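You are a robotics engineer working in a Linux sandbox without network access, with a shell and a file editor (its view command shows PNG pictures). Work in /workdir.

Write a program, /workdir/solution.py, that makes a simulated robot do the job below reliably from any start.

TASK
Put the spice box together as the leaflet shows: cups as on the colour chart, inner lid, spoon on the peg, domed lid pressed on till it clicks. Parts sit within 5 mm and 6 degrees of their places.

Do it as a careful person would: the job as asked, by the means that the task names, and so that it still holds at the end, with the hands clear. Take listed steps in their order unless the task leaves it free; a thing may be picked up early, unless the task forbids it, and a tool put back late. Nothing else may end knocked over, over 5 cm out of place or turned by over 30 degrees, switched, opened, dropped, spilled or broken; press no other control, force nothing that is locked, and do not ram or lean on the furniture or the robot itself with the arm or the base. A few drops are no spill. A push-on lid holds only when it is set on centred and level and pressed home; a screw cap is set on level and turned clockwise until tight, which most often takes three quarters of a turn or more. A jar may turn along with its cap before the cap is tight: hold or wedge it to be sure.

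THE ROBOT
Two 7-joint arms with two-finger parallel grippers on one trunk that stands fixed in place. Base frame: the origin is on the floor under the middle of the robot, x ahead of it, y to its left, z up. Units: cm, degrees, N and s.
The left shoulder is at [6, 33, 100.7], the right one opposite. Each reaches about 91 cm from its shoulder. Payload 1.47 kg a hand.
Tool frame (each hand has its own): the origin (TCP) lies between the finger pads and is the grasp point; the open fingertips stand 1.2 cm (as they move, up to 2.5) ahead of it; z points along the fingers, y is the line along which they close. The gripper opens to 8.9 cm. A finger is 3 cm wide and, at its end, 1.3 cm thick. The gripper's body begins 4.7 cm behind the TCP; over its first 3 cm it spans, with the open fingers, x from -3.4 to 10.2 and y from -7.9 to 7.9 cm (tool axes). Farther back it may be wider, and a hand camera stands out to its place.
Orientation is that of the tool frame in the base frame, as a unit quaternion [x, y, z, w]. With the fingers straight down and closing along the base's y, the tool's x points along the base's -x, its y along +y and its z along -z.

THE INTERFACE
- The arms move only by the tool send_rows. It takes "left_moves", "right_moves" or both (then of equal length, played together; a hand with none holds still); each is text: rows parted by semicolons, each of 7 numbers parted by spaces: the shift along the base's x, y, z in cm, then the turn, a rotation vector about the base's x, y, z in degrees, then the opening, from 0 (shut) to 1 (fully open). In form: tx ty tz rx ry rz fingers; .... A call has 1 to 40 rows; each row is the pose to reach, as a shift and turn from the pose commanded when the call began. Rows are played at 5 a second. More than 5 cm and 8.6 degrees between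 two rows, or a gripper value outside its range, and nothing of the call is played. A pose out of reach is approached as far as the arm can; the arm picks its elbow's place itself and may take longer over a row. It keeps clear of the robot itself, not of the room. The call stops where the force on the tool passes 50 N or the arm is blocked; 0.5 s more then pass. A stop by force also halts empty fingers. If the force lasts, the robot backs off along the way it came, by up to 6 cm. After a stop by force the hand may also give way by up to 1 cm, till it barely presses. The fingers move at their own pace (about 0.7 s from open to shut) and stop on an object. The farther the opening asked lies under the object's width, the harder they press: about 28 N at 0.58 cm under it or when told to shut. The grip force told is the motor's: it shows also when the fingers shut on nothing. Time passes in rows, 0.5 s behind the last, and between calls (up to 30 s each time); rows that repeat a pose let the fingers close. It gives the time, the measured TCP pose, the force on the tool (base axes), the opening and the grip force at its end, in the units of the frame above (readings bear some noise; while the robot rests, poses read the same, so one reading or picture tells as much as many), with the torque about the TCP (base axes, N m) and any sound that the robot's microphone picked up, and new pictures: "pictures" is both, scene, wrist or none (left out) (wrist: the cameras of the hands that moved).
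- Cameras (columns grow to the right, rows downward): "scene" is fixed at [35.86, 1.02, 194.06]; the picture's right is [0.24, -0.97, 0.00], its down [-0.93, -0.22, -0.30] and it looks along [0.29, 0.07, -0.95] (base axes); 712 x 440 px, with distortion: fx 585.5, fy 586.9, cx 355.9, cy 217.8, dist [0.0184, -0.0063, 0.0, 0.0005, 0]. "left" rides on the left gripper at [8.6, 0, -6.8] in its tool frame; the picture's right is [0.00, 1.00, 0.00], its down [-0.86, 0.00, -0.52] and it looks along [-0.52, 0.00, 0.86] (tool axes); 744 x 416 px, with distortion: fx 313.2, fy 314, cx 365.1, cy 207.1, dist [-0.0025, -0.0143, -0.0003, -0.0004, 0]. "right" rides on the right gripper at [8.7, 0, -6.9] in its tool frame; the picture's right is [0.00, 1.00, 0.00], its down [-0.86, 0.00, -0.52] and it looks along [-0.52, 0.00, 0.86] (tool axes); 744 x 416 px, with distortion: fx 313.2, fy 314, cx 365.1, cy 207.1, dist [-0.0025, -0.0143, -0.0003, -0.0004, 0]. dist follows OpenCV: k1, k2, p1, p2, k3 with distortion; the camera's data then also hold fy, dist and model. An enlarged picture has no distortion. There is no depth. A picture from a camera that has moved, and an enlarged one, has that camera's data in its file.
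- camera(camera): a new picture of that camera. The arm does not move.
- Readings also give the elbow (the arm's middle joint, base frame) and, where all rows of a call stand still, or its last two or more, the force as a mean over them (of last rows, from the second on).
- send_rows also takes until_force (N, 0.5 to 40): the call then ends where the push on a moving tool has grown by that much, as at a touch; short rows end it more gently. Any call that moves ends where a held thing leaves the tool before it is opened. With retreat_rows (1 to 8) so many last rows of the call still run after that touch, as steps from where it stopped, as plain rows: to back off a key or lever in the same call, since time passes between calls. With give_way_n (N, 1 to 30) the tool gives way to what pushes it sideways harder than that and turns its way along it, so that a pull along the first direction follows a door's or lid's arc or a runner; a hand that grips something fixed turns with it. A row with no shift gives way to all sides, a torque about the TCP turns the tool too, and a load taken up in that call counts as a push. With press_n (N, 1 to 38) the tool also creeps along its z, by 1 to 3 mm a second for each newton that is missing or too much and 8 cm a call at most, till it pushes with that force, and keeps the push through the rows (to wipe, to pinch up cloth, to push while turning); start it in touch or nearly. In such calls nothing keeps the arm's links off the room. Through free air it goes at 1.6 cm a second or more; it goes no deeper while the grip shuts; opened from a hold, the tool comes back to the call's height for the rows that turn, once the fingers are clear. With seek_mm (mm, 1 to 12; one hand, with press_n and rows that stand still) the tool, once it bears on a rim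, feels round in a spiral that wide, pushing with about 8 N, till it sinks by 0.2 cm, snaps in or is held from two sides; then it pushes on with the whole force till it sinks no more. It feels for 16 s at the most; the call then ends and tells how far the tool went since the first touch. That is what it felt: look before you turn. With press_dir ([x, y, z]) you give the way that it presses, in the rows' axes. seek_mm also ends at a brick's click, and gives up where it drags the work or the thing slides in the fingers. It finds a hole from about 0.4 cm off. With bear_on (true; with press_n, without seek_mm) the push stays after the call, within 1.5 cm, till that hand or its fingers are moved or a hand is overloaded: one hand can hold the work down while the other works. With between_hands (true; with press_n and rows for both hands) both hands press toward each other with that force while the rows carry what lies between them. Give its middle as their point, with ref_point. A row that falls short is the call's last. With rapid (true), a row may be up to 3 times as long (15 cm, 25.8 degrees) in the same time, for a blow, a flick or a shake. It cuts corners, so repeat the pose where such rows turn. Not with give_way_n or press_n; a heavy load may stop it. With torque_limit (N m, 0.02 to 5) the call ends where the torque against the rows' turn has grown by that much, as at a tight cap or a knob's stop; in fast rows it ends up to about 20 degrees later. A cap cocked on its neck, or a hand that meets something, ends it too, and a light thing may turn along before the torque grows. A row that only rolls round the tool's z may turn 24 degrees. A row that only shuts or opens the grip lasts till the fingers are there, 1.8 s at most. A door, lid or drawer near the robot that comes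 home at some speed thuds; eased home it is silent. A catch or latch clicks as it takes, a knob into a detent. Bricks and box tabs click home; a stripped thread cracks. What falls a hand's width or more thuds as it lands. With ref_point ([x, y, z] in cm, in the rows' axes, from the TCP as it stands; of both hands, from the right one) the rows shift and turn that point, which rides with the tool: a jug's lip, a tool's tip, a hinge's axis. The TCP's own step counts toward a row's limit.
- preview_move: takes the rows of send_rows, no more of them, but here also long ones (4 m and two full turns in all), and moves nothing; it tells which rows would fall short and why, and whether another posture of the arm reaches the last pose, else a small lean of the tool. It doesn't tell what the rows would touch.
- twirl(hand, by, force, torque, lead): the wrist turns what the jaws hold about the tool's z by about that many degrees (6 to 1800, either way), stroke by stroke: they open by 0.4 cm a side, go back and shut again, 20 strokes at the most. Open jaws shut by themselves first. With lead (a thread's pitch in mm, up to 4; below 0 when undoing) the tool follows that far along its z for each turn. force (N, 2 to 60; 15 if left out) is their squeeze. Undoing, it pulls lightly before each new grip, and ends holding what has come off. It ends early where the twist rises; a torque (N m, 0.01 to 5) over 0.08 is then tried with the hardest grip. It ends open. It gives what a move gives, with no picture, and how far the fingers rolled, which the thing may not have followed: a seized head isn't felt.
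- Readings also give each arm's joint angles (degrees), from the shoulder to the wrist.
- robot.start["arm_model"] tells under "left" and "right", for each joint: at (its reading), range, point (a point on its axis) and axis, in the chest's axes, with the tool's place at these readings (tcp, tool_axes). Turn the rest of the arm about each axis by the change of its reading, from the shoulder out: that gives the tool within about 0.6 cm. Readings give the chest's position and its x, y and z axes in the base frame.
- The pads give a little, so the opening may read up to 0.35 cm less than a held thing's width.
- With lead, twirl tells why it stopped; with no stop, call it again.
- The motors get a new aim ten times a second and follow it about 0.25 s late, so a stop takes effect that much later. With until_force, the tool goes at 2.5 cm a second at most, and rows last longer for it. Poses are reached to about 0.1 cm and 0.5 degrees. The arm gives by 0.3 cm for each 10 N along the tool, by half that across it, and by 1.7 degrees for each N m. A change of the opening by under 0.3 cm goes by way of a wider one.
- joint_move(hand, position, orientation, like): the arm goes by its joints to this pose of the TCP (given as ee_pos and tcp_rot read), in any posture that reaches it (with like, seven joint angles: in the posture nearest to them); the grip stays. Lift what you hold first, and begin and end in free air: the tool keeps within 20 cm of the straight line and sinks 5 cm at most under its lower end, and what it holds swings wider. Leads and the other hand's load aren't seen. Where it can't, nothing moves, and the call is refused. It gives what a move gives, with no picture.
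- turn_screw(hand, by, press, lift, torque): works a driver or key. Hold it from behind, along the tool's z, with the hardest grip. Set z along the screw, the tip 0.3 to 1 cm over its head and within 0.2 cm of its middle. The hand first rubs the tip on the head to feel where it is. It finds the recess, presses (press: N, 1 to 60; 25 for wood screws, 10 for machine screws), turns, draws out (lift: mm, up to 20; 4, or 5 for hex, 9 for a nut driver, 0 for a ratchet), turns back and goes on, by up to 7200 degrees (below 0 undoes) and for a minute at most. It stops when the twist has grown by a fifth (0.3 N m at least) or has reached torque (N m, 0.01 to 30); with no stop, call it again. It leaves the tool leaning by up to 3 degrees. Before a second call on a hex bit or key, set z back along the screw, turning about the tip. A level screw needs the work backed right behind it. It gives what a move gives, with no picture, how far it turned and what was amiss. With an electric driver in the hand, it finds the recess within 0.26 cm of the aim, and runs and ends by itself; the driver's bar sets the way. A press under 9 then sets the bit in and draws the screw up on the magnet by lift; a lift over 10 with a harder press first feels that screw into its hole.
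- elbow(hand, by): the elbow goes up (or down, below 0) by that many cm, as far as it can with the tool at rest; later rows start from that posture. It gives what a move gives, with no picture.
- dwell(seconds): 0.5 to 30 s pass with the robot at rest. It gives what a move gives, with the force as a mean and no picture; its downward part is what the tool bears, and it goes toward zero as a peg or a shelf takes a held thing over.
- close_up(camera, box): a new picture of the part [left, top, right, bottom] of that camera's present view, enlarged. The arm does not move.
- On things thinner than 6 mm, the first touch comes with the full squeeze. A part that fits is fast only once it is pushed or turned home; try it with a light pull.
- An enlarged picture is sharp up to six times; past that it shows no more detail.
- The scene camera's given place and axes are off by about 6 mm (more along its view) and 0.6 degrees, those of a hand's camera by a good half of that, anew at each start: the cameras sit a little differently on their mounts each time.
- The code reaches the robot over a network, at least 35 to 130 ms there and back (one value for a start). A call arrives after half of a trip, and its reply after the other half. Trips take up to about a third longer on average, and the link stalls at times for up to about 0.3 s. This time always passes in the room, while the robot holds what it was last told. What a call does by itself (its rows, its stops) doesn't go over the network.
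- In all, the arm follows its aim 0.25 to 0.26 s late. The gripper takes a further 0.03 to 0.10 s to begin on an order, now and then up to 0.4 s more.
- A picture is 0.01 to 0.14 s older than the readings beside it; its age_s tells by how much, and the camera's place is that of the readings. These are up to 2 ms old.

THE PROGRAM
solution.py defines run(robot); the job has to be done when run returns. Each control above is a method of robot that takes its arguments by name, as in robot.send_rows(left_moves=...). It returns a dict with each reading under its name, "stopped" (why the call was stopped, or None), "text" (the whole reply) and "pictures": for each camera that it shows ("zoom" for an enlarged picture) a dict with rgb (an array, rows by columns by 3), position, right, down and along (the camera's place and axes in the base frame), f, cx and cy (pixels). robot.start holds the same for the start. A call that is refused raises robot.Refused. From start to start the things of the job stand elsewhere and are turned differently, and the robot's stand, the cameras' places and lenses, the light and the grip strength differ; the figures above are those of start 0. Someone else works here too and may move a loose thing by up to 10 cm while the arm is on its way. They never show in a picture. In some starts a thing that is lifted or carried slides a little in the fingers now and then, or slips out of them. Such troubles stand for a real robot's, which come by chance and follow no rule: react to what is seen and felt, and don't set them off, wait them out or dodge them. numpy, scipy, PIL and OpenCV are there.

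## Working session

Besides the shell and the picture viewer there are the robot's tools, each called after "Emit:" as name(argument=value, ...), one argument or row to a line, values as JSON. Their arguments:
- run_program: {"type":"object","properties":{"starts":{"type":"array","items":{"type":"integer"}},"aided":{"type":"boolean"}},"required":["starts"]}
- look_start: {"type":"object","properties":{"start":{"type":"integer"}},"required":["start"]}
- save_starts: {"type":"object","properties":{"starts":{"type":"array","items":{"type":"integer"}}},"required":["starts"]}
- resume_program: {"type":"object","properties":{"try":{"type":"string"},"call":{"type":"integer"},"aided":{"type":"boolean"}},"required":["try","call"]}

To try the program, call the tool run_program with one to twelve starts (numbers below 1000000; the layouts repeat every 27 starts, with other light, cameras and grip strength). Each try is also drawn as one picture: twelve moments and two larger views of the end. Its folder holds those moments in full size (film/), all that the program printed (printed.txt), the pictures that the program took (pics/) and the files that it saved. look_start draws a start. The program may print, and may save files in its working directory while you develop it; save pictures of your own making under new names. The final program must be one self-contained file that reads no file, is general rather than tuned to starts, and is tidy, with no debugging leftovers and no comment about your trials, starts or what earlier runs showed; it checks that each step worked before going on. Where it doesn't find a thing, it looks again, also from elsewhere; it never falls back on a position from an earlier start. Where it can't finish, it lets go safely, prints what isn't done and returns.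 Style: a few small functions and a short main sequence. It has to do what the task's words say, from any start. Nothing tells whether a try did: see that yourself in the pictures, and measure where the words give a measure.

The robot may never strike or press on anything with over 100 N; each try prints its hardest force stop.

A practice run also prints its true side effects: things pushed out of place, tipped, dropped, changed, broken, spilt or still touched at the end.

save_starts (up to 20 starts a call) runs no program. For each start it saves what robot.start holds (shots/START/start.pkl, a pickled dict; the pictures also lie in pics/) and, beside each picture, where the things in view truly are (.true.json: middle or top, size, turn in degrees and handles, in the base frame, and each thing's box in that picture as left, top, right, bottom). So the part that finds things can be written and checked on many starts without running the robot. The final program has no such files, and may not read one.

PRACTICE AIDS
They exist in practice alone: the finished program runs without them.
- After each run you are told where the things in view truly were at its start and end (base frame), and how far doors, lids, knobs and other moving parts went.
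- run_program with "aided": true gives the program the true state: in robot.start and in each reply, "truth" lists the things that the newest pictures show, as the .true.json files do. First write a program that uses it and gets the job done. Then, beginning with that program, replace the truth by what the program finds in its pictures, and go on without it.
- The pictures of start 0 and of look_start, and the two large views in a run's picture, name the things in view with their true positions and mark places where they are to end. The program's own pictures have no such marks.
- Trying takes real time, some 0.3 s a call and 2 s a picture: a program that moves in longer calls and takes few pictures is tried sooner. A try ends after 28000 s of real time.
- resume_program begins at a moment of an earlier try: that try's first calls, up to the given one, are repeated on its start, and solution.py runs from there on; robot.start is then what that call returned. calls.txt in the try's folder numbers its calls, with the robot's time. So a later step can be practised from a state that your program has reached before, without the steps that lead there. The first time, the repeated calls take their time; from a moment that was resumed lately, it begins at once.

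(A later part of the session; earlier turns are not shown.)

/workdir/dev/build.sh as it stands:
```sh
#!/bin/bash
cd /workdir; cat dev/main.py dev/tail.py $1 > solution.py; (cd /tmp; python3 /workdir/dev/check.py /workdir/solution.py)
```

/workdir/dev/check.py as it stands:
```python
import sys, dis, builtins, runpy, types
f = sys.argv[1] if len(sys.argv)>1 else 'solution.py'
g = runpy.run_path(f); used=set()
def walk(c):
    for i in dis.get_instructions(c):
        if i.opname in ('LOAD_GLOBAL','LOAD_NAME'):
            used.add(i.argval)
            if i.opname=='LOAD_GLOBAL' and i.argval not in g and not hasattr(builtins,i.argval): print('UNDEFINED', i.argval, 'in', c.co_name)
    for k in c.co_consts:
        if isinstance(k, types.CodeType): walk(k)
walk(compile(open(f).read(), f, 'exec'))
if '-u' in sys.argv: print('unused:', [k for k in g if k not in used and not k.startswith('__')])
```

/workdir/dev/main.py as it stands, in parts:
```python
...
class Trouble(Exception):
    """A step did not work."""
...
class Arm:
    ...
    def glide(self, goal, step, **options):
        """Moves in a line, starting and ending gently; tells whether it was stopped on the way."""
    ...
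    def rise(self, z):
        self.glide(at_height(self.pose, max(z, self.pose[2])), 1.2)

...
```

```bash
cd /workdir && sed -n 330,900p dev/main.py
```

```text
    def bearing(self, point):
        return azimuth(point[:3] - self.shoulder)

    def reaches(self, poses):
        along = attitude(*poses.T[3:]).apply([0, 0, 1])
        wrist = poses[..., :3] - 24.7 * along - self.shoulder
        return np.hypot(np.linalg.norm(np.cross(wrist, along), axis=-1) - 7.6, (wrist * along).sum(-1)) < 63.8

    def unfold(self):
        """Goes to the home pose in the posture that has the camera facing away from the robot."""
        self.reading = self.robot.joint_move(hand=self.side, position=self.home[:3].tolist(),
                                             orientation=attitude(*self.home[3:]).as_quat().tolist(),
                                             like=[0, 3, 0, 117, 0, 50, 0])

    def play(self, rows, **options):
        text = ';'.join(' '.join('%.3f' % v for v in [*row, self.opening / FULL_OPENING]) for row in rows)
        self.reading = self.robot.send_rows(**{self.side + '_moves': text}, **options)
        return bool(self.reading['stopped'])

    def glide(self, goal, step, **options):
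        """Moves in a line, starting and ending gently; tells whether it was stopped on the way."""
        start, change = self.pose, goal - self.pose
        count = int(max(np.linalg.norm(change[:3]) / step, np.linalg.norm(change[3:]) / 5)) + 2
        if count > 26:
            return self.glide(start + change / 2, step, **options) or self.glide(goal, step, **options)
        shares = (1 - np.cos(np.linspace(0, np.pi, count + 1)[1:, None])) / 2
        turns = attitude(*(start + shares * change).T[3:]) * self.turn.inv()
        return self.play(np.c_[shares * change[:3], turns.as_rotvec(degrees=True)], **options)

    def move(self, goal, step=2.5):
        if self.glide(goal, step):
            raise Trouble(self.reading['stopped'].partition(';')[0])

    def feel(self, goal, force=3):
        """Moves slowly and stops at a touch; tells whether there was one."""
        return self.glide(goal, 0.3, until_force=force)

    def rise(self, z):
        self.glide(at_height(self.pose, max(z, self.pose[2])), 1.2)

    def grip(self, opening):
        self.opening = opening
        self.play(np.zeros((2, 6)))

    def view(self):
        return View(self.robot.camera(camera=self.side)['pictures'][self.side], self.mount)

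    def look(self, spot, distance, swing=0, lean=None):
        """A view from this distance with the spot in the middle of the picture."""
        heading = self.bearing(spot) + swing
        least = np.clip(apart(spot, self.shoulder) - 36, 12, 30) if lean is None else lean
        for lean in np.arange(least, 60, 2):
            camera_to_spot = attitude(heading, lean).apply([8.65 - 0.52 * distance, 0, 0.855 * distance - 6.85])
            pose = np.r_[at_height(spot[:3], BOX_RIM) - camera_to_spot, heading, lean, 0]
            if self.reaches(pose):
                break
        self.opening = FULL_OPENING
        self.move(pose)
        return self.view()


def locate(arm, seen, name, find, distance):
    """Finds a thing in a close view: where it was last seen, else after wide views of the table."""
    sweep = [arm.mirror * [x, y, TABLE] for x, y in SWEEP]
    guess = seen.get(name)
    for _ in range(2 * len(sweep)):
        if guess is not None:
            found = find(arm.look(guess, distance), guess, 13)
            if found is not None and apart(found, guess) < 3:
                seen[name] = found
                return found
            guess = found
        elif sweep:
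            spot = sweep.pop(0)
            guess = find(arm.look(spot, 35), spot, 30)
    return None


def locate_box(arm, seen):
    def find(view, near, span):
        centre = find_box(view, near, span)
        return None if centre is None else view.onto(centre, BOX_RIM)

    if locate(arm, seen, 'box', find, 21) is None:
        raise Trouble('the box is not to be seen')
    return seen['box']


def calibrate(arm, seen):
    """Measures how the camera sits on the hand, from views of the box's rim."""
    box = locate_box(arm, seen)
    pictures, centres = [], []
    for aside, distance, swing, lean in ((0, 21, -45, 28), (-13, 29, 0, 30), (0, 21, 0, 8),
                                         (13, 29, 0, 30), (0, 21, 45, 28), (0, 21, 0, 30)):
        spot = box + aside * direction(arm.bearing(box) + 90)
        picture = arm.look(spot, distance, swing, lean).picture
        centre = find_box(View(picture, np.zeros(6)), box, 4)
        if centre is not None:
            pictures.append(picture)
            centres.append(centre)
    mount, misfit = fit_mount(pictures, centres) if len(pictures) >= 5 else (None, np.inf)
    if misfit > 0.2:
        raise Trouble('the views of the box disagree')
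    arm.mount = mount
    return True


# ---------------------------------------------------------------- handling

def grip_pose(top, heading, lean, depth, side=0):
    """The pose with the pads this deep below top: astride it, or on the cup's wall at that side."""
    slant = np.radians(max(lean, 0.1))
    behind, ahead = depth * np.tan(slant), min(depth / np.tan(slant), 3 * np.cos(slant))
    half_chord = (behind + ahead) / 2
    across = side * (1.2 + np.sqrt(2.5 ** 2 - half_chord ** 2) / 2)
    corner = top - [0, 0, depth] + (behind - half_chord) * direction(heading) + across * direction(heading + 90)
    return np.r_[corner - attitude(heading, lean).apply([-1.5, 0, 2.5]), heading, lean, 0]


def finger_room(top, heading, side, box, others):
    """How far the finger outside a cup stays from the box's wall and from the other cups."""
    finger = np.array([top + out * direction(heading + 90 * side) + along * direction(heading)
                       for out in (2.7, 3.5, 4.5) for along in (-1.8, 0, 1.8)])
    from_wall = (apart(finger, box) - BOX_RADIUS) * np.sign(apart(top, box) - BOX_RADIUS) - 0.5
    return min([from_wall.min()] + [apart(finger, other).min() - 2.6 for other in others])


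def plan(arm, ends, depth, sides=(0,)):
    """The poses to pick and to set down, with one lean and as upright as reach and room allow.

    Each end is the part's top there and a function from a side to the (cost, heading) choices.
    """
    plans = []
    for side in sides:
        choices = [sorted(options(side)) for _, options in ends]
        for lean in range(0, 52, 3):
            picks = []
            for (top, _), options in zip(ends, choices):
                poses = ((cost, grip_pose(top, heading, lean, depth(lean), side)) for cost, heading in options)
                picks.append(next((p for p in poses if arm.reaches(p[1]) and arm.reaches(p[1] + 6 * UP)), None))
            if None not in picks:
                plans.append((lean + sum(cost for cost, _ in picks), [pose for _, pose in picks]))
    if not plans:
        raise Trouble('out of reach')
    return min(plans, key=lambda option: option[0])[1]


def pick(arm, pose, grip):
    """Comes down in the plane between the fingers, feeling its way, and shuts them."""
    way_out = attitude(pose[3], 0, pose[5]).apply([0, 0, -1])
    above = shifted(pose, max(83 - pose[2], 4.5) * way_out)
    arm.opening = grip.opening
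    arm.move(above)
    arm.feel(shifted(pose, min(grip.depth + 0.4, 3) * way_out))
    if arm.feel(pose) and arm.pose[2] > pose[2] + 0.3:
        raise Trouble('something is in the way of the fingers')
    arm.grip(0)
    if not grip.widths[0] < arm.width < grip.widths[1]:
        raise Trouble('the grip missed')


def check_hold(arm):
    if arm.width < 0.3:
        raise Trouble('the part slipped out')


def carry(arm, pose):
    """Takes the held part up to the height of the pose, then over to it."""
    arm.rise(pose[2])
    check_hold(arm)
    arm.move(pose, 2)
    check_hold(arm)


def check_box(view, box):
    share, centre = trace(view, box, BOX_RADIUS)
    if share < 0.3 or apart(view.onto(centre, BOX_RIM), box) > 0.35:
        raise Trouble('the box has moved')


def lower(arm, pose, clear):
    """Lowers the part to the pose from clear above it; if it lands on an edge, tries a little aside."""
    for nudge in [np.zeros(3), *(0.22 * direction(pose[3] + np.array([0, 180, 90, 270, 45, 225, 135, 315])))]:
        aim = shifted(pose, nudge)
        arm.move(aim + (clear + 0.3) * UP, 0.6)
        arm.move(aim + clear * UP, 0.3)
        arm.feel(aim, 2.5)
        check_hold(arm)
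        if arm.pose[2] < pose[2] + 0.6:
            return
        arm.rise(pose[2] + clear)
    raise Trouble('the part does not go in')


def transfer(arm, start, grip, put):
    """Picks a part up and has put() set it down; if that fails, the part goes back. Ends clear of it."""
    lifted = False
    try:
        pick(arm, start, grip)
        lifted = True
        put()
    except Trouble:
        if lifted and arm.width > 0.3:
            carry(arm, at_height(start, max(arm.pose[2] + 1, start[2] + 6.5)))
            arm.feel(start - 0.6 * UP)
        raise
    finally:
        arm.grip(grip.opening)
        arm.rise(max(arm.pose[2] + 3.5, 84))


# ---------------------------------------------------------------- the steps

def slot(box, colour):
    angle, distance = CHART[colour]
    return at_height(box + distance * direction(angle), CUP_TOPS)


def clearance(spots, box, others):
    """The gap between a cup at each spot and the box's wall or the nearest other cup."""
    return np.min([abs(apart(spots, box) - BOX_RADIUS) - 2.6] + [apart(spots, other) - 5.2 for other in others], 0)


def spare_spot(arm, near, box, others):
    """A place on the table with room for a cup and for a leaning hand behind it."""
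    def cost(spot):
        hand = spot - np.arange(0, 21, 4)[:, None] * direction(arm.bearing(spot))
        return apart(spot, near) / 30 - min(clearance(hand, box, others).min(), 7)

    spots = [np.array([x, y, TABLE]) for x, y in product(range(62, 75, 3), range(16, 59, 3))]
    return min((spot for spot in spots if apart(spot, box) > 12), key=cost)


def move_cup(arm, cup, goal, box, others):
    """Pinches a cup's wall and sets it down at the goal."""
    def headings(top, others):
        return lambda side: [(abs(swing) / 20 + 60 * max(0, 0.3 - finger_room(top, heading, side, box, others)), heading)
                             for swing in range(-80, 81, 10) for heading in [arm.bearing(top) + swing]]

    # Between six neighbours there is no room for a finger: that cup is held high and let slide home.
    hemmed_in = sum(apart(goal, other) < 6 for other in others) > 4

    def depth(lean):
        return min(1.0 + 0.03 * lean, WALL_GRIP.depth) if hemmed_in else WALL_GRIP.depth

    ends = [(cup, headings(cup, others)), (goal, headings(goal, [] if hemmed_in else others))]
    start, end = plan(arm, ends, depth, (1, -1))
    spots = goal + np.r_[0.15 * RAYS[::30], 0.3 * RAYS[::30], np.zeros((1, 3))]
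    entry = spots[np.argmax(np.minimum(clearance(spots, box, others), 0.5) - 0.2 * apart(spots, goal))]

    def put():
        lift = BOX_RIM + 0.8 + CUP_HEIGHT - goal[2]
        carry(arm, end + lift * UP)
        view = arm.view()
        if apart(goal, box) < BOX_RADIUS:
            check_box(view, box)
        expected = goal + arm.pose[:3] - end[:3]
        share, held = trace(view, expected, CUP_RADIUS)
        if share < 0.25 or apart(held, expected) > 0.5:
            raise Trouble('the cup sits askew in the fingers')
        sag = max(expected[2] - held[2], 0)
        above = depth(end[4]) + 0.15 if hemmed_in else sag + 0.3
        lower(arm, shifted(end, entry - goal) + above * UP, lift + sag - above - 0.4)
        if not hemmed_in:
            arm.feel(end + above * UP)
            arm.feel(end - 0.3 * UP, 2)

    transfer(arm, start, WALL_GRIP, put)


def note_cups(seen, cups):
    seen.update({colour + ' cup': centre for colour, centre in cups.items()})
    return cups


def other_cups(seen, colour):
    return [seen[other + ' cup'] for other in CHART if other != colour and other + ' cup' in seen]


def set_cups(arm, seen):
    """Sets the next cup that is not in its place; true once all are."""
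    box = locate_box(arm, seen)
    inside = note_cups(seen, find_cups(arm.view(), box, 6.5, box))
    astray = [colour for colour in CHART if colour not in inside or apart(inside[colour], slot(box, colour)) > 0.4]
    if not astray:
        return True
    colour = seen['last cup'] = seen['last cup'] if seen.get('last cup') in astray else astray[0]
    cup = locate(arm, seen, colour + ' cup',
                 lambda view, near, span: note_cups(seen, find_cups(view, near, span, box)).get(colour), 17)
    if cup is None:
        stand_up_cup(arm, seen, colour)
        return False
    goal = slot(box, colour)
    for other in astray:
        if other != colour and other in inside and apart(inside[other], goal) < 4.6:
            colour, cup = other, inside[other]
            goal = at_height(spare_spot(arm, cup, box, other_cups(seen, colour)), TABLE + CUP_HEIGHT)
    if apart(cup, goal) > 0.3:
        move_cup(arm, cup, goal, box, other_cups(seen, colour))
        seen[colour + ' cup'] = goal
    return False


def stand_up_cup(arm, seen, colour):
    raise Trouble(f'the {colour} cup is not to be seen')


def lay_down_lid(arm, seen, lid):
    raise Trouble(f'the {lid.name} is not to be seen')


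def locate_lid(arm, seen, lid):
    """The lid's centre and whether it sits in its place; a lid that lies askew is first laid down."""
    centre = locate(arm, seen, lid.name, partial(find_lid, lid), 19)
    if centre is None:
        lay_down_lid(arm, seen, lid)
        raise Trouble(f'the {lid.name} lay askew')
    seen.setdefault(lid.name + ' at first', centre)
    return centre, centre[2] > BOX_FLOOR + lid.below and apart(centre, locate_box(arm, seen)) < 0.6


def lid_poses(arm, lid, centre, box):
    tops = [centre + [0, 0, lid.above], at_height(box, SEATS[lid.name] + lid.above)]
    ends = [(top, lambda side, top=top: [(0, arm.bearing(top))]) for top in tops]
    return plan(arm, ends, lambda lean: HANDLES[lid.name].depth)


def set_inner_lid(arm, seen):
    """Lays the inner lid on the cups, by its peg; true if it lies there."""
    centre, seated = locate_lid(arm, seen, INNER_LID)
    if seated:
        return True
    box = locate_box(arm, seen)
    start, end = lid_poses(arm, INNER_LID, centre, box)

    def put():
        carry(arm, end + 2.6 * UP)
        seen[INNER_LID.name] = box
        lower(arm, end - 0.2 * UP, 2.1)

    transfer(arm, start, PEG_GRIP, put)
    return False


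def set_spoon(arm, seen):
    """Slips the spoon's ring over the peg; true if it lies there and points as on the leaflet."""
    if not set_inner_lid(arm, seen):
        return False
    box = seen['box']
    goal = at_height(find_peg(arm.view(), box), LID_TOP + SPOON_HEIGHT)
    spoon = locate(arm, seen, 'spoon', partial(find_spoon, box), 17)
    if spoon is None:
        raise Trouble('the spoon is not to be seen')
    if apart(spoon, goal) < 0.4 and abs(wrap(spoon[3] - SPOON_DIRECTION)) < 3:
        return True
    # The handle passes between the fingers, a little off their middle where that helps the reach.
    hold = min((160, 180, 200, -20, 0, 20), key=lambda a: max(abs(wrap(spoon[3] + a - arm.bearing(spoon))),
                                                             abs(wrap(SPOON_DIRECTION + a - arm.bearing(goal)))))
    ends = [(spoon[:3], lambda side: [(0, wrap(spoon[3] + hold))]),
            (goal, lambda side: [(0, wrap(SPOON_DIRECTION + hold))])]
    start, end = plan(arm, ends, lambda lean: RING_GRIP.depth)

    def put():
        carry(arm, end + 2.9 * UP)
        check_box(arm.view(), box)
        lower(arm, end - 0.1 * UP, 2.5)
        seen['spoon'] = goal

    transfer(arm, start, RING_GRIP, put)
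    return False


def set_dome(arm, seen):
    """Presses the domed lid on till it clicks; true if it sits home on the box."""
    centre, seated = locate_lid(arm, seen, DOME)
    if seated or not set_spoon(arm, seen):
        return seated
    box = seen['box']
    start, end = lid_poses(arm, DOME, centre, box)

    def put():
        carry(arm, end + 2.8 * UP)
        arm.move(end + 1.6 * UP, 0.4)
        arm.move(end + 1.3 * UP, 0.3)
        arm.feel(end - 2.5 * UP, 33)
        sounds = arm.reading['text'].partition('heard:')[2]
        arm.move(arm.pose + 0.03 * max(arm.reading[arm.side + '_contact_force'][2], 0) * UP, 0.3)
        if 'snap' not in sounds and 'click' not in sounds:
            raise Trouble('the lid did not click')
        seen[DOME.name] = box

    transfer(arm, start, KNOB_GRIP, put)
    return False


def achieve(step, arm, seen):
    """Repeats a step until it reports that its result is there."""
    failures = 0
    for _ in range(30):
        try:
            if step(arm, seen):
                return
            failures = 0
        except Trouble as trouble:
            failures += 1
            if failures > 6:
                raise
            print(f'Trying again: {trouble}.')
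            arm.rise(85)
    raise Trouble('it does not come out right')


def run(robot):
    left, right = Arm(robot, 'left'), Arm(robot, 'right')
    steps = [('setting up the right camera', calibrate, right), ('setting up the left camera', calibrate, left),
             ('the cups', set_cups, left), ('the inner lid', set_inner_lid, right),
             ('the spoon', set_spoon, right), ('the domed lid', set_dome, right)]
    seen = {}
    left.unfold()
    right.unfold()
    try:
        while steps:
            _, step, arm = steps[0]
            achieve(step, arm, seen)
            steps.pop(0)
            if not steps or steps[0][2] is not arm:
                arm.glide(arm.home, 2.5)
        print('The spice box is put together.')
    except (Trouble, robot.Refused) as trouble:
        print(f'Stopped: {trouble}. Not done:', ', '.join(step[0] for step in steps))
        arm.rise(88)
        arm.glide(arm.home, 2.5)
```

```bash
cd /workdir && cat dev/tail.py dev/dA.py dev/pv.py
```

```text
# ======== dev tail
import pickle, time, sys
class Spy:
    def __init__(s, robot, n): s.robot, s.n, s.start, s.Refused, s.k, s.truth, s.t = robot, n, robot.start, robot.Refused, 0, {}, 0; s.last = robot.start
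    def __getattr__(s, k):
        f = getattr(s.robot, k)
        def g(**kw):
            s.k += 1
            if s.k > s.n: raise RuntimeError('budget')
            r = f(**kw); s.t = r.get('time', s.t)
            if r.get('truth'): s.truth = {t['name'].split()[0]: t for t in r['truth']}
            if k == 'camera':
                for t in r.get('truth', []):
                    if t['tilt'] > 3 and t['name'] not in ODD and 'chart' not in t['name'] and 'leaf' not in t['name']: ODD.add(t['name']); log('TILTED', t['name'], t['centre'], t['tilt'], t['yaw'])
                    if t['tilt'] <= 3: ODD.discard(t['name'])
                fr = sys._getframe(); names = []
                while fr: names.append(fr.f_code.co_name); fr = fr.f_back
                tag = '.'.join(n for n in names[::-1] if n.startswith(('set_','locate_','calib','put','lay_','stand')))
                pickle.dump(dict(r['pictures'][kw['camera']], mount=ARMS[kw['camera']].mount, reading=dict({k:v for k,v in s.last.items() if k!='pictures'}, truth=r.get('truth', []))), open('p%03d_%s.pkl' % (s.k, tag), 'wb'))
            else: s.last = r
            if r.get('stopped') and 'as much as was asked' not in r['stopped']: log('STOP', r['stopped'][:110], 'at', r[('left' if 'left_moves' in kw else 'right')+'_ee_pos'])
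            if 'heard' in r['text']: log('HEARD', r['text'].partition('heard:')[2][:40].strip())
            return r
        return g
ODD = set(); ARMS = {}; LOG = open('log.txt', 'w'); SPY = [None]
def log(*a): print('%3d %5.1f' % (SPY[0].k, SPY[0].t), *[np.round(x, 2) if isinstance(x, (np.ndarray, float)) else x for x in a], file=LOG, flush=True)
np.set_printoptions(suppress=True, linewidth=200)
def wrapf(name, after=None, before=None):
    f = globals()[name]
    def g(*a, **k):
        if before: before(*a, **k)
        try: r = f(*a, **k)
        except Trouble as e: log('TROUBLE', name, str(e)[:90]); raise
        if after: after(r, *a, **k)
        return r
    g.__name__ = name; globals()[name] = g
KEY = {'box': 'round', 'inner': 'brass', 'spoon': 'spice'}
def true_xy(name):
    k = name.split()[0]; t = SPY[0].truth.get(KEY.get(k, k))
    if t is None: return None
    return np.array(t['centre'])-(2.7*direction(t['yaw']) if k == 'spoon' else 0)
def _loc(r, arm, seen, name, *a):
    if r is None: return log('NOT located', name)
    k = name.split()[0]; LAST[0] = KEY.get(k, k); LAST[1:] = [SPY[0].truth.get(LAST[0])]; t = true_xy(name); log('located', name, r, *(['err', (r[:2]-t[:2])] if t is not None else []))
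wrapf('locate', _loc)
wrapf('find_peg', lambda r, view, box: log('peg', r-box, 'err', r[:2]-true_xy('inner')[:2] if true_xy('inner') is not None else ''))
wrapf('fit_mount', lambda r, p, c: log('mount', r[0], float(r[1]), len(p)))
wrapf('plan', lambda r, *a: log('plan', *r))
def _pk(r, arm, pose, grip):
    t = LAST[1] if len(LAST) > 1 else None; HELD[:] = [LAST[0], arm, None if t is None else rel(arm, t), None if t is None else t['yaw']-arm.pose[3]]
    log('picked', arm.pose-pose, 'w', arm.width, 'f', arm.reading[arm.side+'_finger_force'])
wrapf('pick', _pk)
wrapf('lower', lambda r, arm, pose, clear: log('lowered', arm.pose-pose))
def _carry(arm, pose): pass
wrapf('carry')
def _cb(view, box):
    sh, c = trace(view, box, BOX_RADIUS); log('check_box', float(sh), (view.onto(c, BOX_RIM)-box)[:2])
    if HELD and HELD[0] in SPY[0].truth and HELD[2] is not None:
        arm, t = HELD[1], SPY[0].truth[HELD[0]]
        log('inhand', HELD[0], rel(arm, t)-HELD[2], 'tilt', t['tilt'], 'yaw', float(wrap(t['yaw']-arm.pose[3]-HELD[3])), 'lean', int(arm.pose[4]), 'w', arm.width)
HELD = []; LAST = [None]
def rel(arm, t): return Rotation.from_euler('z', -arm.pose[3], degrees=True).apply(np.array(t['centre'])-arm.pose[:3])
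wrapf('check_box', before=_cb)
def _cups(r, view, near, span, box):
    if span == 6.5: log('in box', *['%s %s' % (c, np.round((p-slot(box, c))[:2], 2)) for c, p in r.items() if apart(p, box) < 8])
wrapf('find_cups', _cups)
def _tr(r, view, centre, radius):
    if sys._getframe(2).f_code.co_name == 'put' and radius < 3: log('held', float(r[0]), r[1]-centre)
wrapf('trace', _tr)
_init = Arm.__init__
def init(self, robot, side): _init(self, robot, side); ARMS[side] = self
Arm.__init__ = init
_feel = Arm.feel
def feel(self, goal, force=3):
    r = _feel(self, goal, force)
    if r or force > 10: log('  touch', force, (self.pose-goal)[:3], 'F', self.reading[self.side+'_contact_force'], self.reading[self.side+'_wrist_torque'])
    return r
Arm.feel = feel
_move = Arm.move
def move(self, goal, step=2.5):
    _move(self, goal, step); e = self.pose-goal; q = self.reading[self.side+'_joint angles']
    if np.linalg.norm(e[:3]) > 0.45 or abs(e[3:]).max() > 1.5 or abs(q[5]) < 8 or abs(q[2]) > 60: log('  off', e, 'goal', goal, 'q', q)
Arm.move = move
_run = run
def run(robot):
    SPY[0] = Spy(robot, 900); _run(SPY[0]); log('end')

# ---- data: tip all cups on the table, then take wide and close views
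def run(robot):
    robot = SPY[0] = Spy(robot, 400); left, right = Arm(robot, 'left'), Arm(robot, 'right'); seen = {}
    rng = np.random.default_rng(int(1000*sum(robot.start['left_ee_pos'])) % 2**31)
    left.unfold(); right.unfold(); calibrate(left, seen); box = seen['box']; arm = left
    def save(name, v): pickle.dump(dict(v.picture, mount=arm.mount, reading=dict(truth=list(SPY[0].truth.values()))), open(name+'.pkl', 'wb'))
    arm.look(np.array([68, 28, 74.]), 40); T0 = dict(SPY[0].truth)
    for colour in rng.permutation(list(CHART))[:5]:
        try:
            arm.look(np.array(T0[colour]['centre']), 17); cup = at_height(np.array(SPY[0].truth[colour]['centre']), 77.4)
            if SPY[0].truth[colour]['tilt'] > 5: continue
            others = [np.array(t['centre']) for k, t in SPY[0].truth.items() if k in CHART and k != colour]
            hd = lambda side: [(abs(sw)/20+60*max(0, 0.3-finger_room(cup, arm.bearing(cup)+sw, side, box, others)), arm.bearing(cup)+sw) for sw in range(-40, 41, 10)]
            start, _ = plan(arm, [(cup, hd), (cup, hd)], lambda lean: 1.8, (1, -1)); pick(arm, start, WALL_GRIP)
            arm.rise(85); p = np.r_[np.clip(cup[0], 66, 80), cup[1]+rng.uniform(0, 3), 84, arm.bearing(cup)+rng.uniform(-25, 25), min(start[4]+rng.uniform(55, 72), 75), 0]
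            arm.move(p); log('lean', arm.pose-p, arm.reading['left_joint angles']); arm.grip(4); arm.grip(4); arm.move(arm.pose+np.array([-4, 0, 4, 0, 0, 0]))
            arm.move(np.r_[arm.pose[:2], 92, arm.pose[3], 25, 0])
        except Trouble as e: log('T', str(e)); arm.grip(4); arm.rise(88)
    for i, (x, y) in enumerate(SWEEP[:3]+SWEEP[5:6]):
        save('wide%d' % i, arm.look(np.array([x, y, 74.]), 35)); T0.update(SPY[0].truth)
    for colour in CHART:
        t = T0[colour]
        if t['tilt'] > 5 and t['centre'][2] > 74:
            c = np.array(t['centre'])+np.r_[rng.normal(0, 0.8, 2), 0]; b = arm.bearing(c)
            for i, (a, b2) in enumerate(((0, 0), (9, 0), (-9, 0))):
                save('c_%s%d' % (colour, i), arm.look(c+a*direction(b+90), 19 if a == 0 else 21))
    print(*['%s %d' % (k, T0[k]['tilt']) for k in CHART])
import sys,pickle,cv2,numpy as np
# usage: pv.py cols scale files.pkl... [@name for a crop round that thing]
cols,sc=int(sys.argv[1]),float(sys.argv[2]); fs=[a for a in sys.argv[3:] if a[0]!='@']; crop=[a[1:] for a in sys.argv[3:] if a[0]=='@']; cells=[]
for f in fs:
    p=pickle.load(open(f,'rb')); im=p['rgb'][:,:,::-1].copy()
    if crop:
        name,half=crop[0].split(':'); half=int(half)
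        t=[t for t in p['reading']['truth'] if t['name'].startswith(name)]
        if t:
            d=np.array(t[0]['centre'])-p['position']; z=d@p['along']; c=(p['cx']+p['f']*(d@p['right'])/z, p['cy']+p['f']*(d@p['down'])/z)
        else: c=(372,208)
        im=cv2.getRectSubPix(im,(2*half,2*half),c)
    im=cv2.resize(im,None,fx=sc,fy=sc,interpolation=cv2.INTER_AREA if sc<1 else cv2.INTER_CUBIC)
    cv2.putText(im,f.split('start')[-1][:24],(3,12),0,0.4,(0,255,255),1); cells.append(im)
while len(cells)%cols: cells.append(cells[0]*0)
cv2.imwrite('pics/m1.png',np.vstack([np.hstack(cells[i:i+cols]) for i in range(0,len(cells),cols)]))
```

```bash
cd /workdir && python3 - <<'E'
import re
s=open('dev/main.py').read()
s=s.replace('''        if count > 26:
            return self.glide(start + change / 2, step, **options) or self.glide(goal, step, **options)
''','''        if count > 26:
            middle = start + change / 2
            return self.glide(middle, step, **options) or self.short_of(middle) or self.glide(goal, step, **options)
''')
s=s.replace('''    def unfold(self):
''','''    def short_of(self, goal):
        miss = goal - self.pose
        return np.linalg.norm(miss[:3]) > 1.5 or np.linalg.norm(miss[3:]) > 8

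    def unfold(self):
''')
s=s.replace('''        if self.glide(goal, step):
            raise Trouble(self.reading['stopped'].partition(';')[0])
''','''        if self.glide(goal, step) or self.short_of(goal):
            raise Trouble((self.reading['stopped'] or 'the arm fell short').partition(';')[0])
''')
s=s.replace('''            arm.rise(85)
    raise''','''            arm.rise(88)
            if failures > 1:
                arm.unfold()
    raise''')
open('dev/main.py','w').write(s)
E
dev/build.sh; grep -h " off " runs/02[01]_*/log.txt | head -20
```

```text
148 237.9   off [-0.01 -0.15 -0.2   0.01  0.13] goal [67.6  41.33 85.96  7.7  29.81] q [-12.5, 22.8, 4.5, 119.5, -5.8, 7.9, 4.3]
217 378.0   off [-0.   -0.01  0.27  0.14 -0.02] goal [ 57.23   2.46 104.16 -30.8   24.54] q [-27.7, 10.5, 62.4, 106.7, -14.5, 44.5, 9.9]
238 417.5   off [ 0.06  0.14  0.13  0.15 -0.28] goal [ 57.23   2.46 104.16 -30.8   24.54] q [-35.6, 14.7, 71.9, 106.4, -20.5, 45.7, 13.4]
253 445.5   off [ 0.08  0.09  0.1   0.2  -0.5 ] goal [ 65.76  18.54 104.07 -13.6   27.79] q [-46.2, 16.2, 65.5, 105.2, -22.8, 42.0, 14.9]
255 448.1   off [ 0.12 -0.17 -0.08 -0.22  0.43] goal [ 60.82  31.95 104.01  -1.1   16.01] q [-63.4, 2.8, 65.9, 108.8, -3.8, 53.7, 2.7]
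259 455.2   off [-0.18 -0.02 -0.01 -0.08  0.51] goal [ 57.23   2.46 104.16 -30.8   24.54] q [-38.9, 16.9, 76.7, 107.1, -25.5, 45.7, 17.0]
274 483.7   off [ 0.    0.05  0.16  0.08 -0.13] goal [ 65.76  18.54 104.07 -13.6   27.79] q [-48.7, 17.0, 68.4, 105.7, -24.5, 41.7, 16.0]
276 486.6   off [ 0.01 -0.01  0.06 -0.18  0.2 ] goal [ 60.82  31.95 104.01  -1.1   16.01] q [-72.1, 3.9, 74.9, 108.6, -5.1, 54.3, 3.4]
280 494.1   off [0.09 0.05 0.09 0.29 0.26] goal [ 57.23   2.46 104.16 -30.8   24.54] q [-39.2, 19.1, 77.8, 106.2, -27.8, 47.0, 18.4]
284 503.1   off [-0.06  0.1   0.09 -0.32  0.16] goal [ 65.76  47.46 104.07  13.6   27.79] q [-70.8, 13.7, 61.6, 106.3, -19.0, 40.1, 12.1]
295 523.8   off [-0.05  0.18  0.05 -0.12  0.06] goal [ 65.76  18.54 104.07 -13.6   27.79] q [-49.3, 17.1, 69.0, 106.0, -25.1, 41.6, 16.2]
297 526.6   off [-0.17 -0.05 -0.24  0.04  0.31] goal [ 60.82  31.95 104.01  -1.1   16.01] q [-75.1, 3.4, 77.8, 109.5, -4.6, 53.5, 3.3]
301 534.2   off [-0.28 -0.23  0.3   0.18  0.26] goal [ 57.23   2.46 104.16 -30.8   24.54] q [-39.8, 18.5, 78.6, 106.5, -27.2, 46.9, 18.3]
305 543.2   off [-0.09 -0.07  0.08 -0.17 -0.03] goal [ 65.76  47.46 104.07  13.6   27.79] q [-70.3, 13.4, 61.3, 106.5, -19.2, 40.2, 12.7]
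316 563.1   off [ 0.07 -0.06  0.08  0.28 -0.29] goal [ 65.76  18.54 104.07 -13.6   27.79] q [-48.6, 17.9, 68.9, 105.2, -26.1, 42.4, 17.4]
318 566.0   off [ 0.2  -0.03 -0.05 -0.28  0.09] goal [ 60.82  31.95 104.01  -1.1   16.01] q [-72.7, 5.9, 76.4, 108.2, -7.5, 54.5, 4.9]
322 573.1   off [-0.08 -0.16  0.07  0.16  0.12] goal [ 57.23   2.46 104.16 -30.8   24.54] q [-38.8, 18.7, 77.6, 106.2, -27.4, 47.0, 18.4]
326 582.1   off [0.06 0.13 0.09 0.26 0.26] goal [ 65.76  47.46 104.07  13.6   27.79] q [-71.1, 14.0, 61.9, 106.4, -19.3, 39.8, 12.7]
337 601.7   off [-0.11  0.02 -0.02 -0.11 -0.05] goal [ 65.76  18.54 104.07 -13.6   27.79] q [-50.0, 17.8, 70.2, 106.0, -26.5, 41.8, 17.3]
339 604.8   off [ 0.08  0.09 -0.05 -0.06 -0.14] goal [ 60.82  31.95 104.01  -1.1   16.01] q [-74.8, 6.5, 78.7, 108.1, -8.4, 54.9, 5.6]
```

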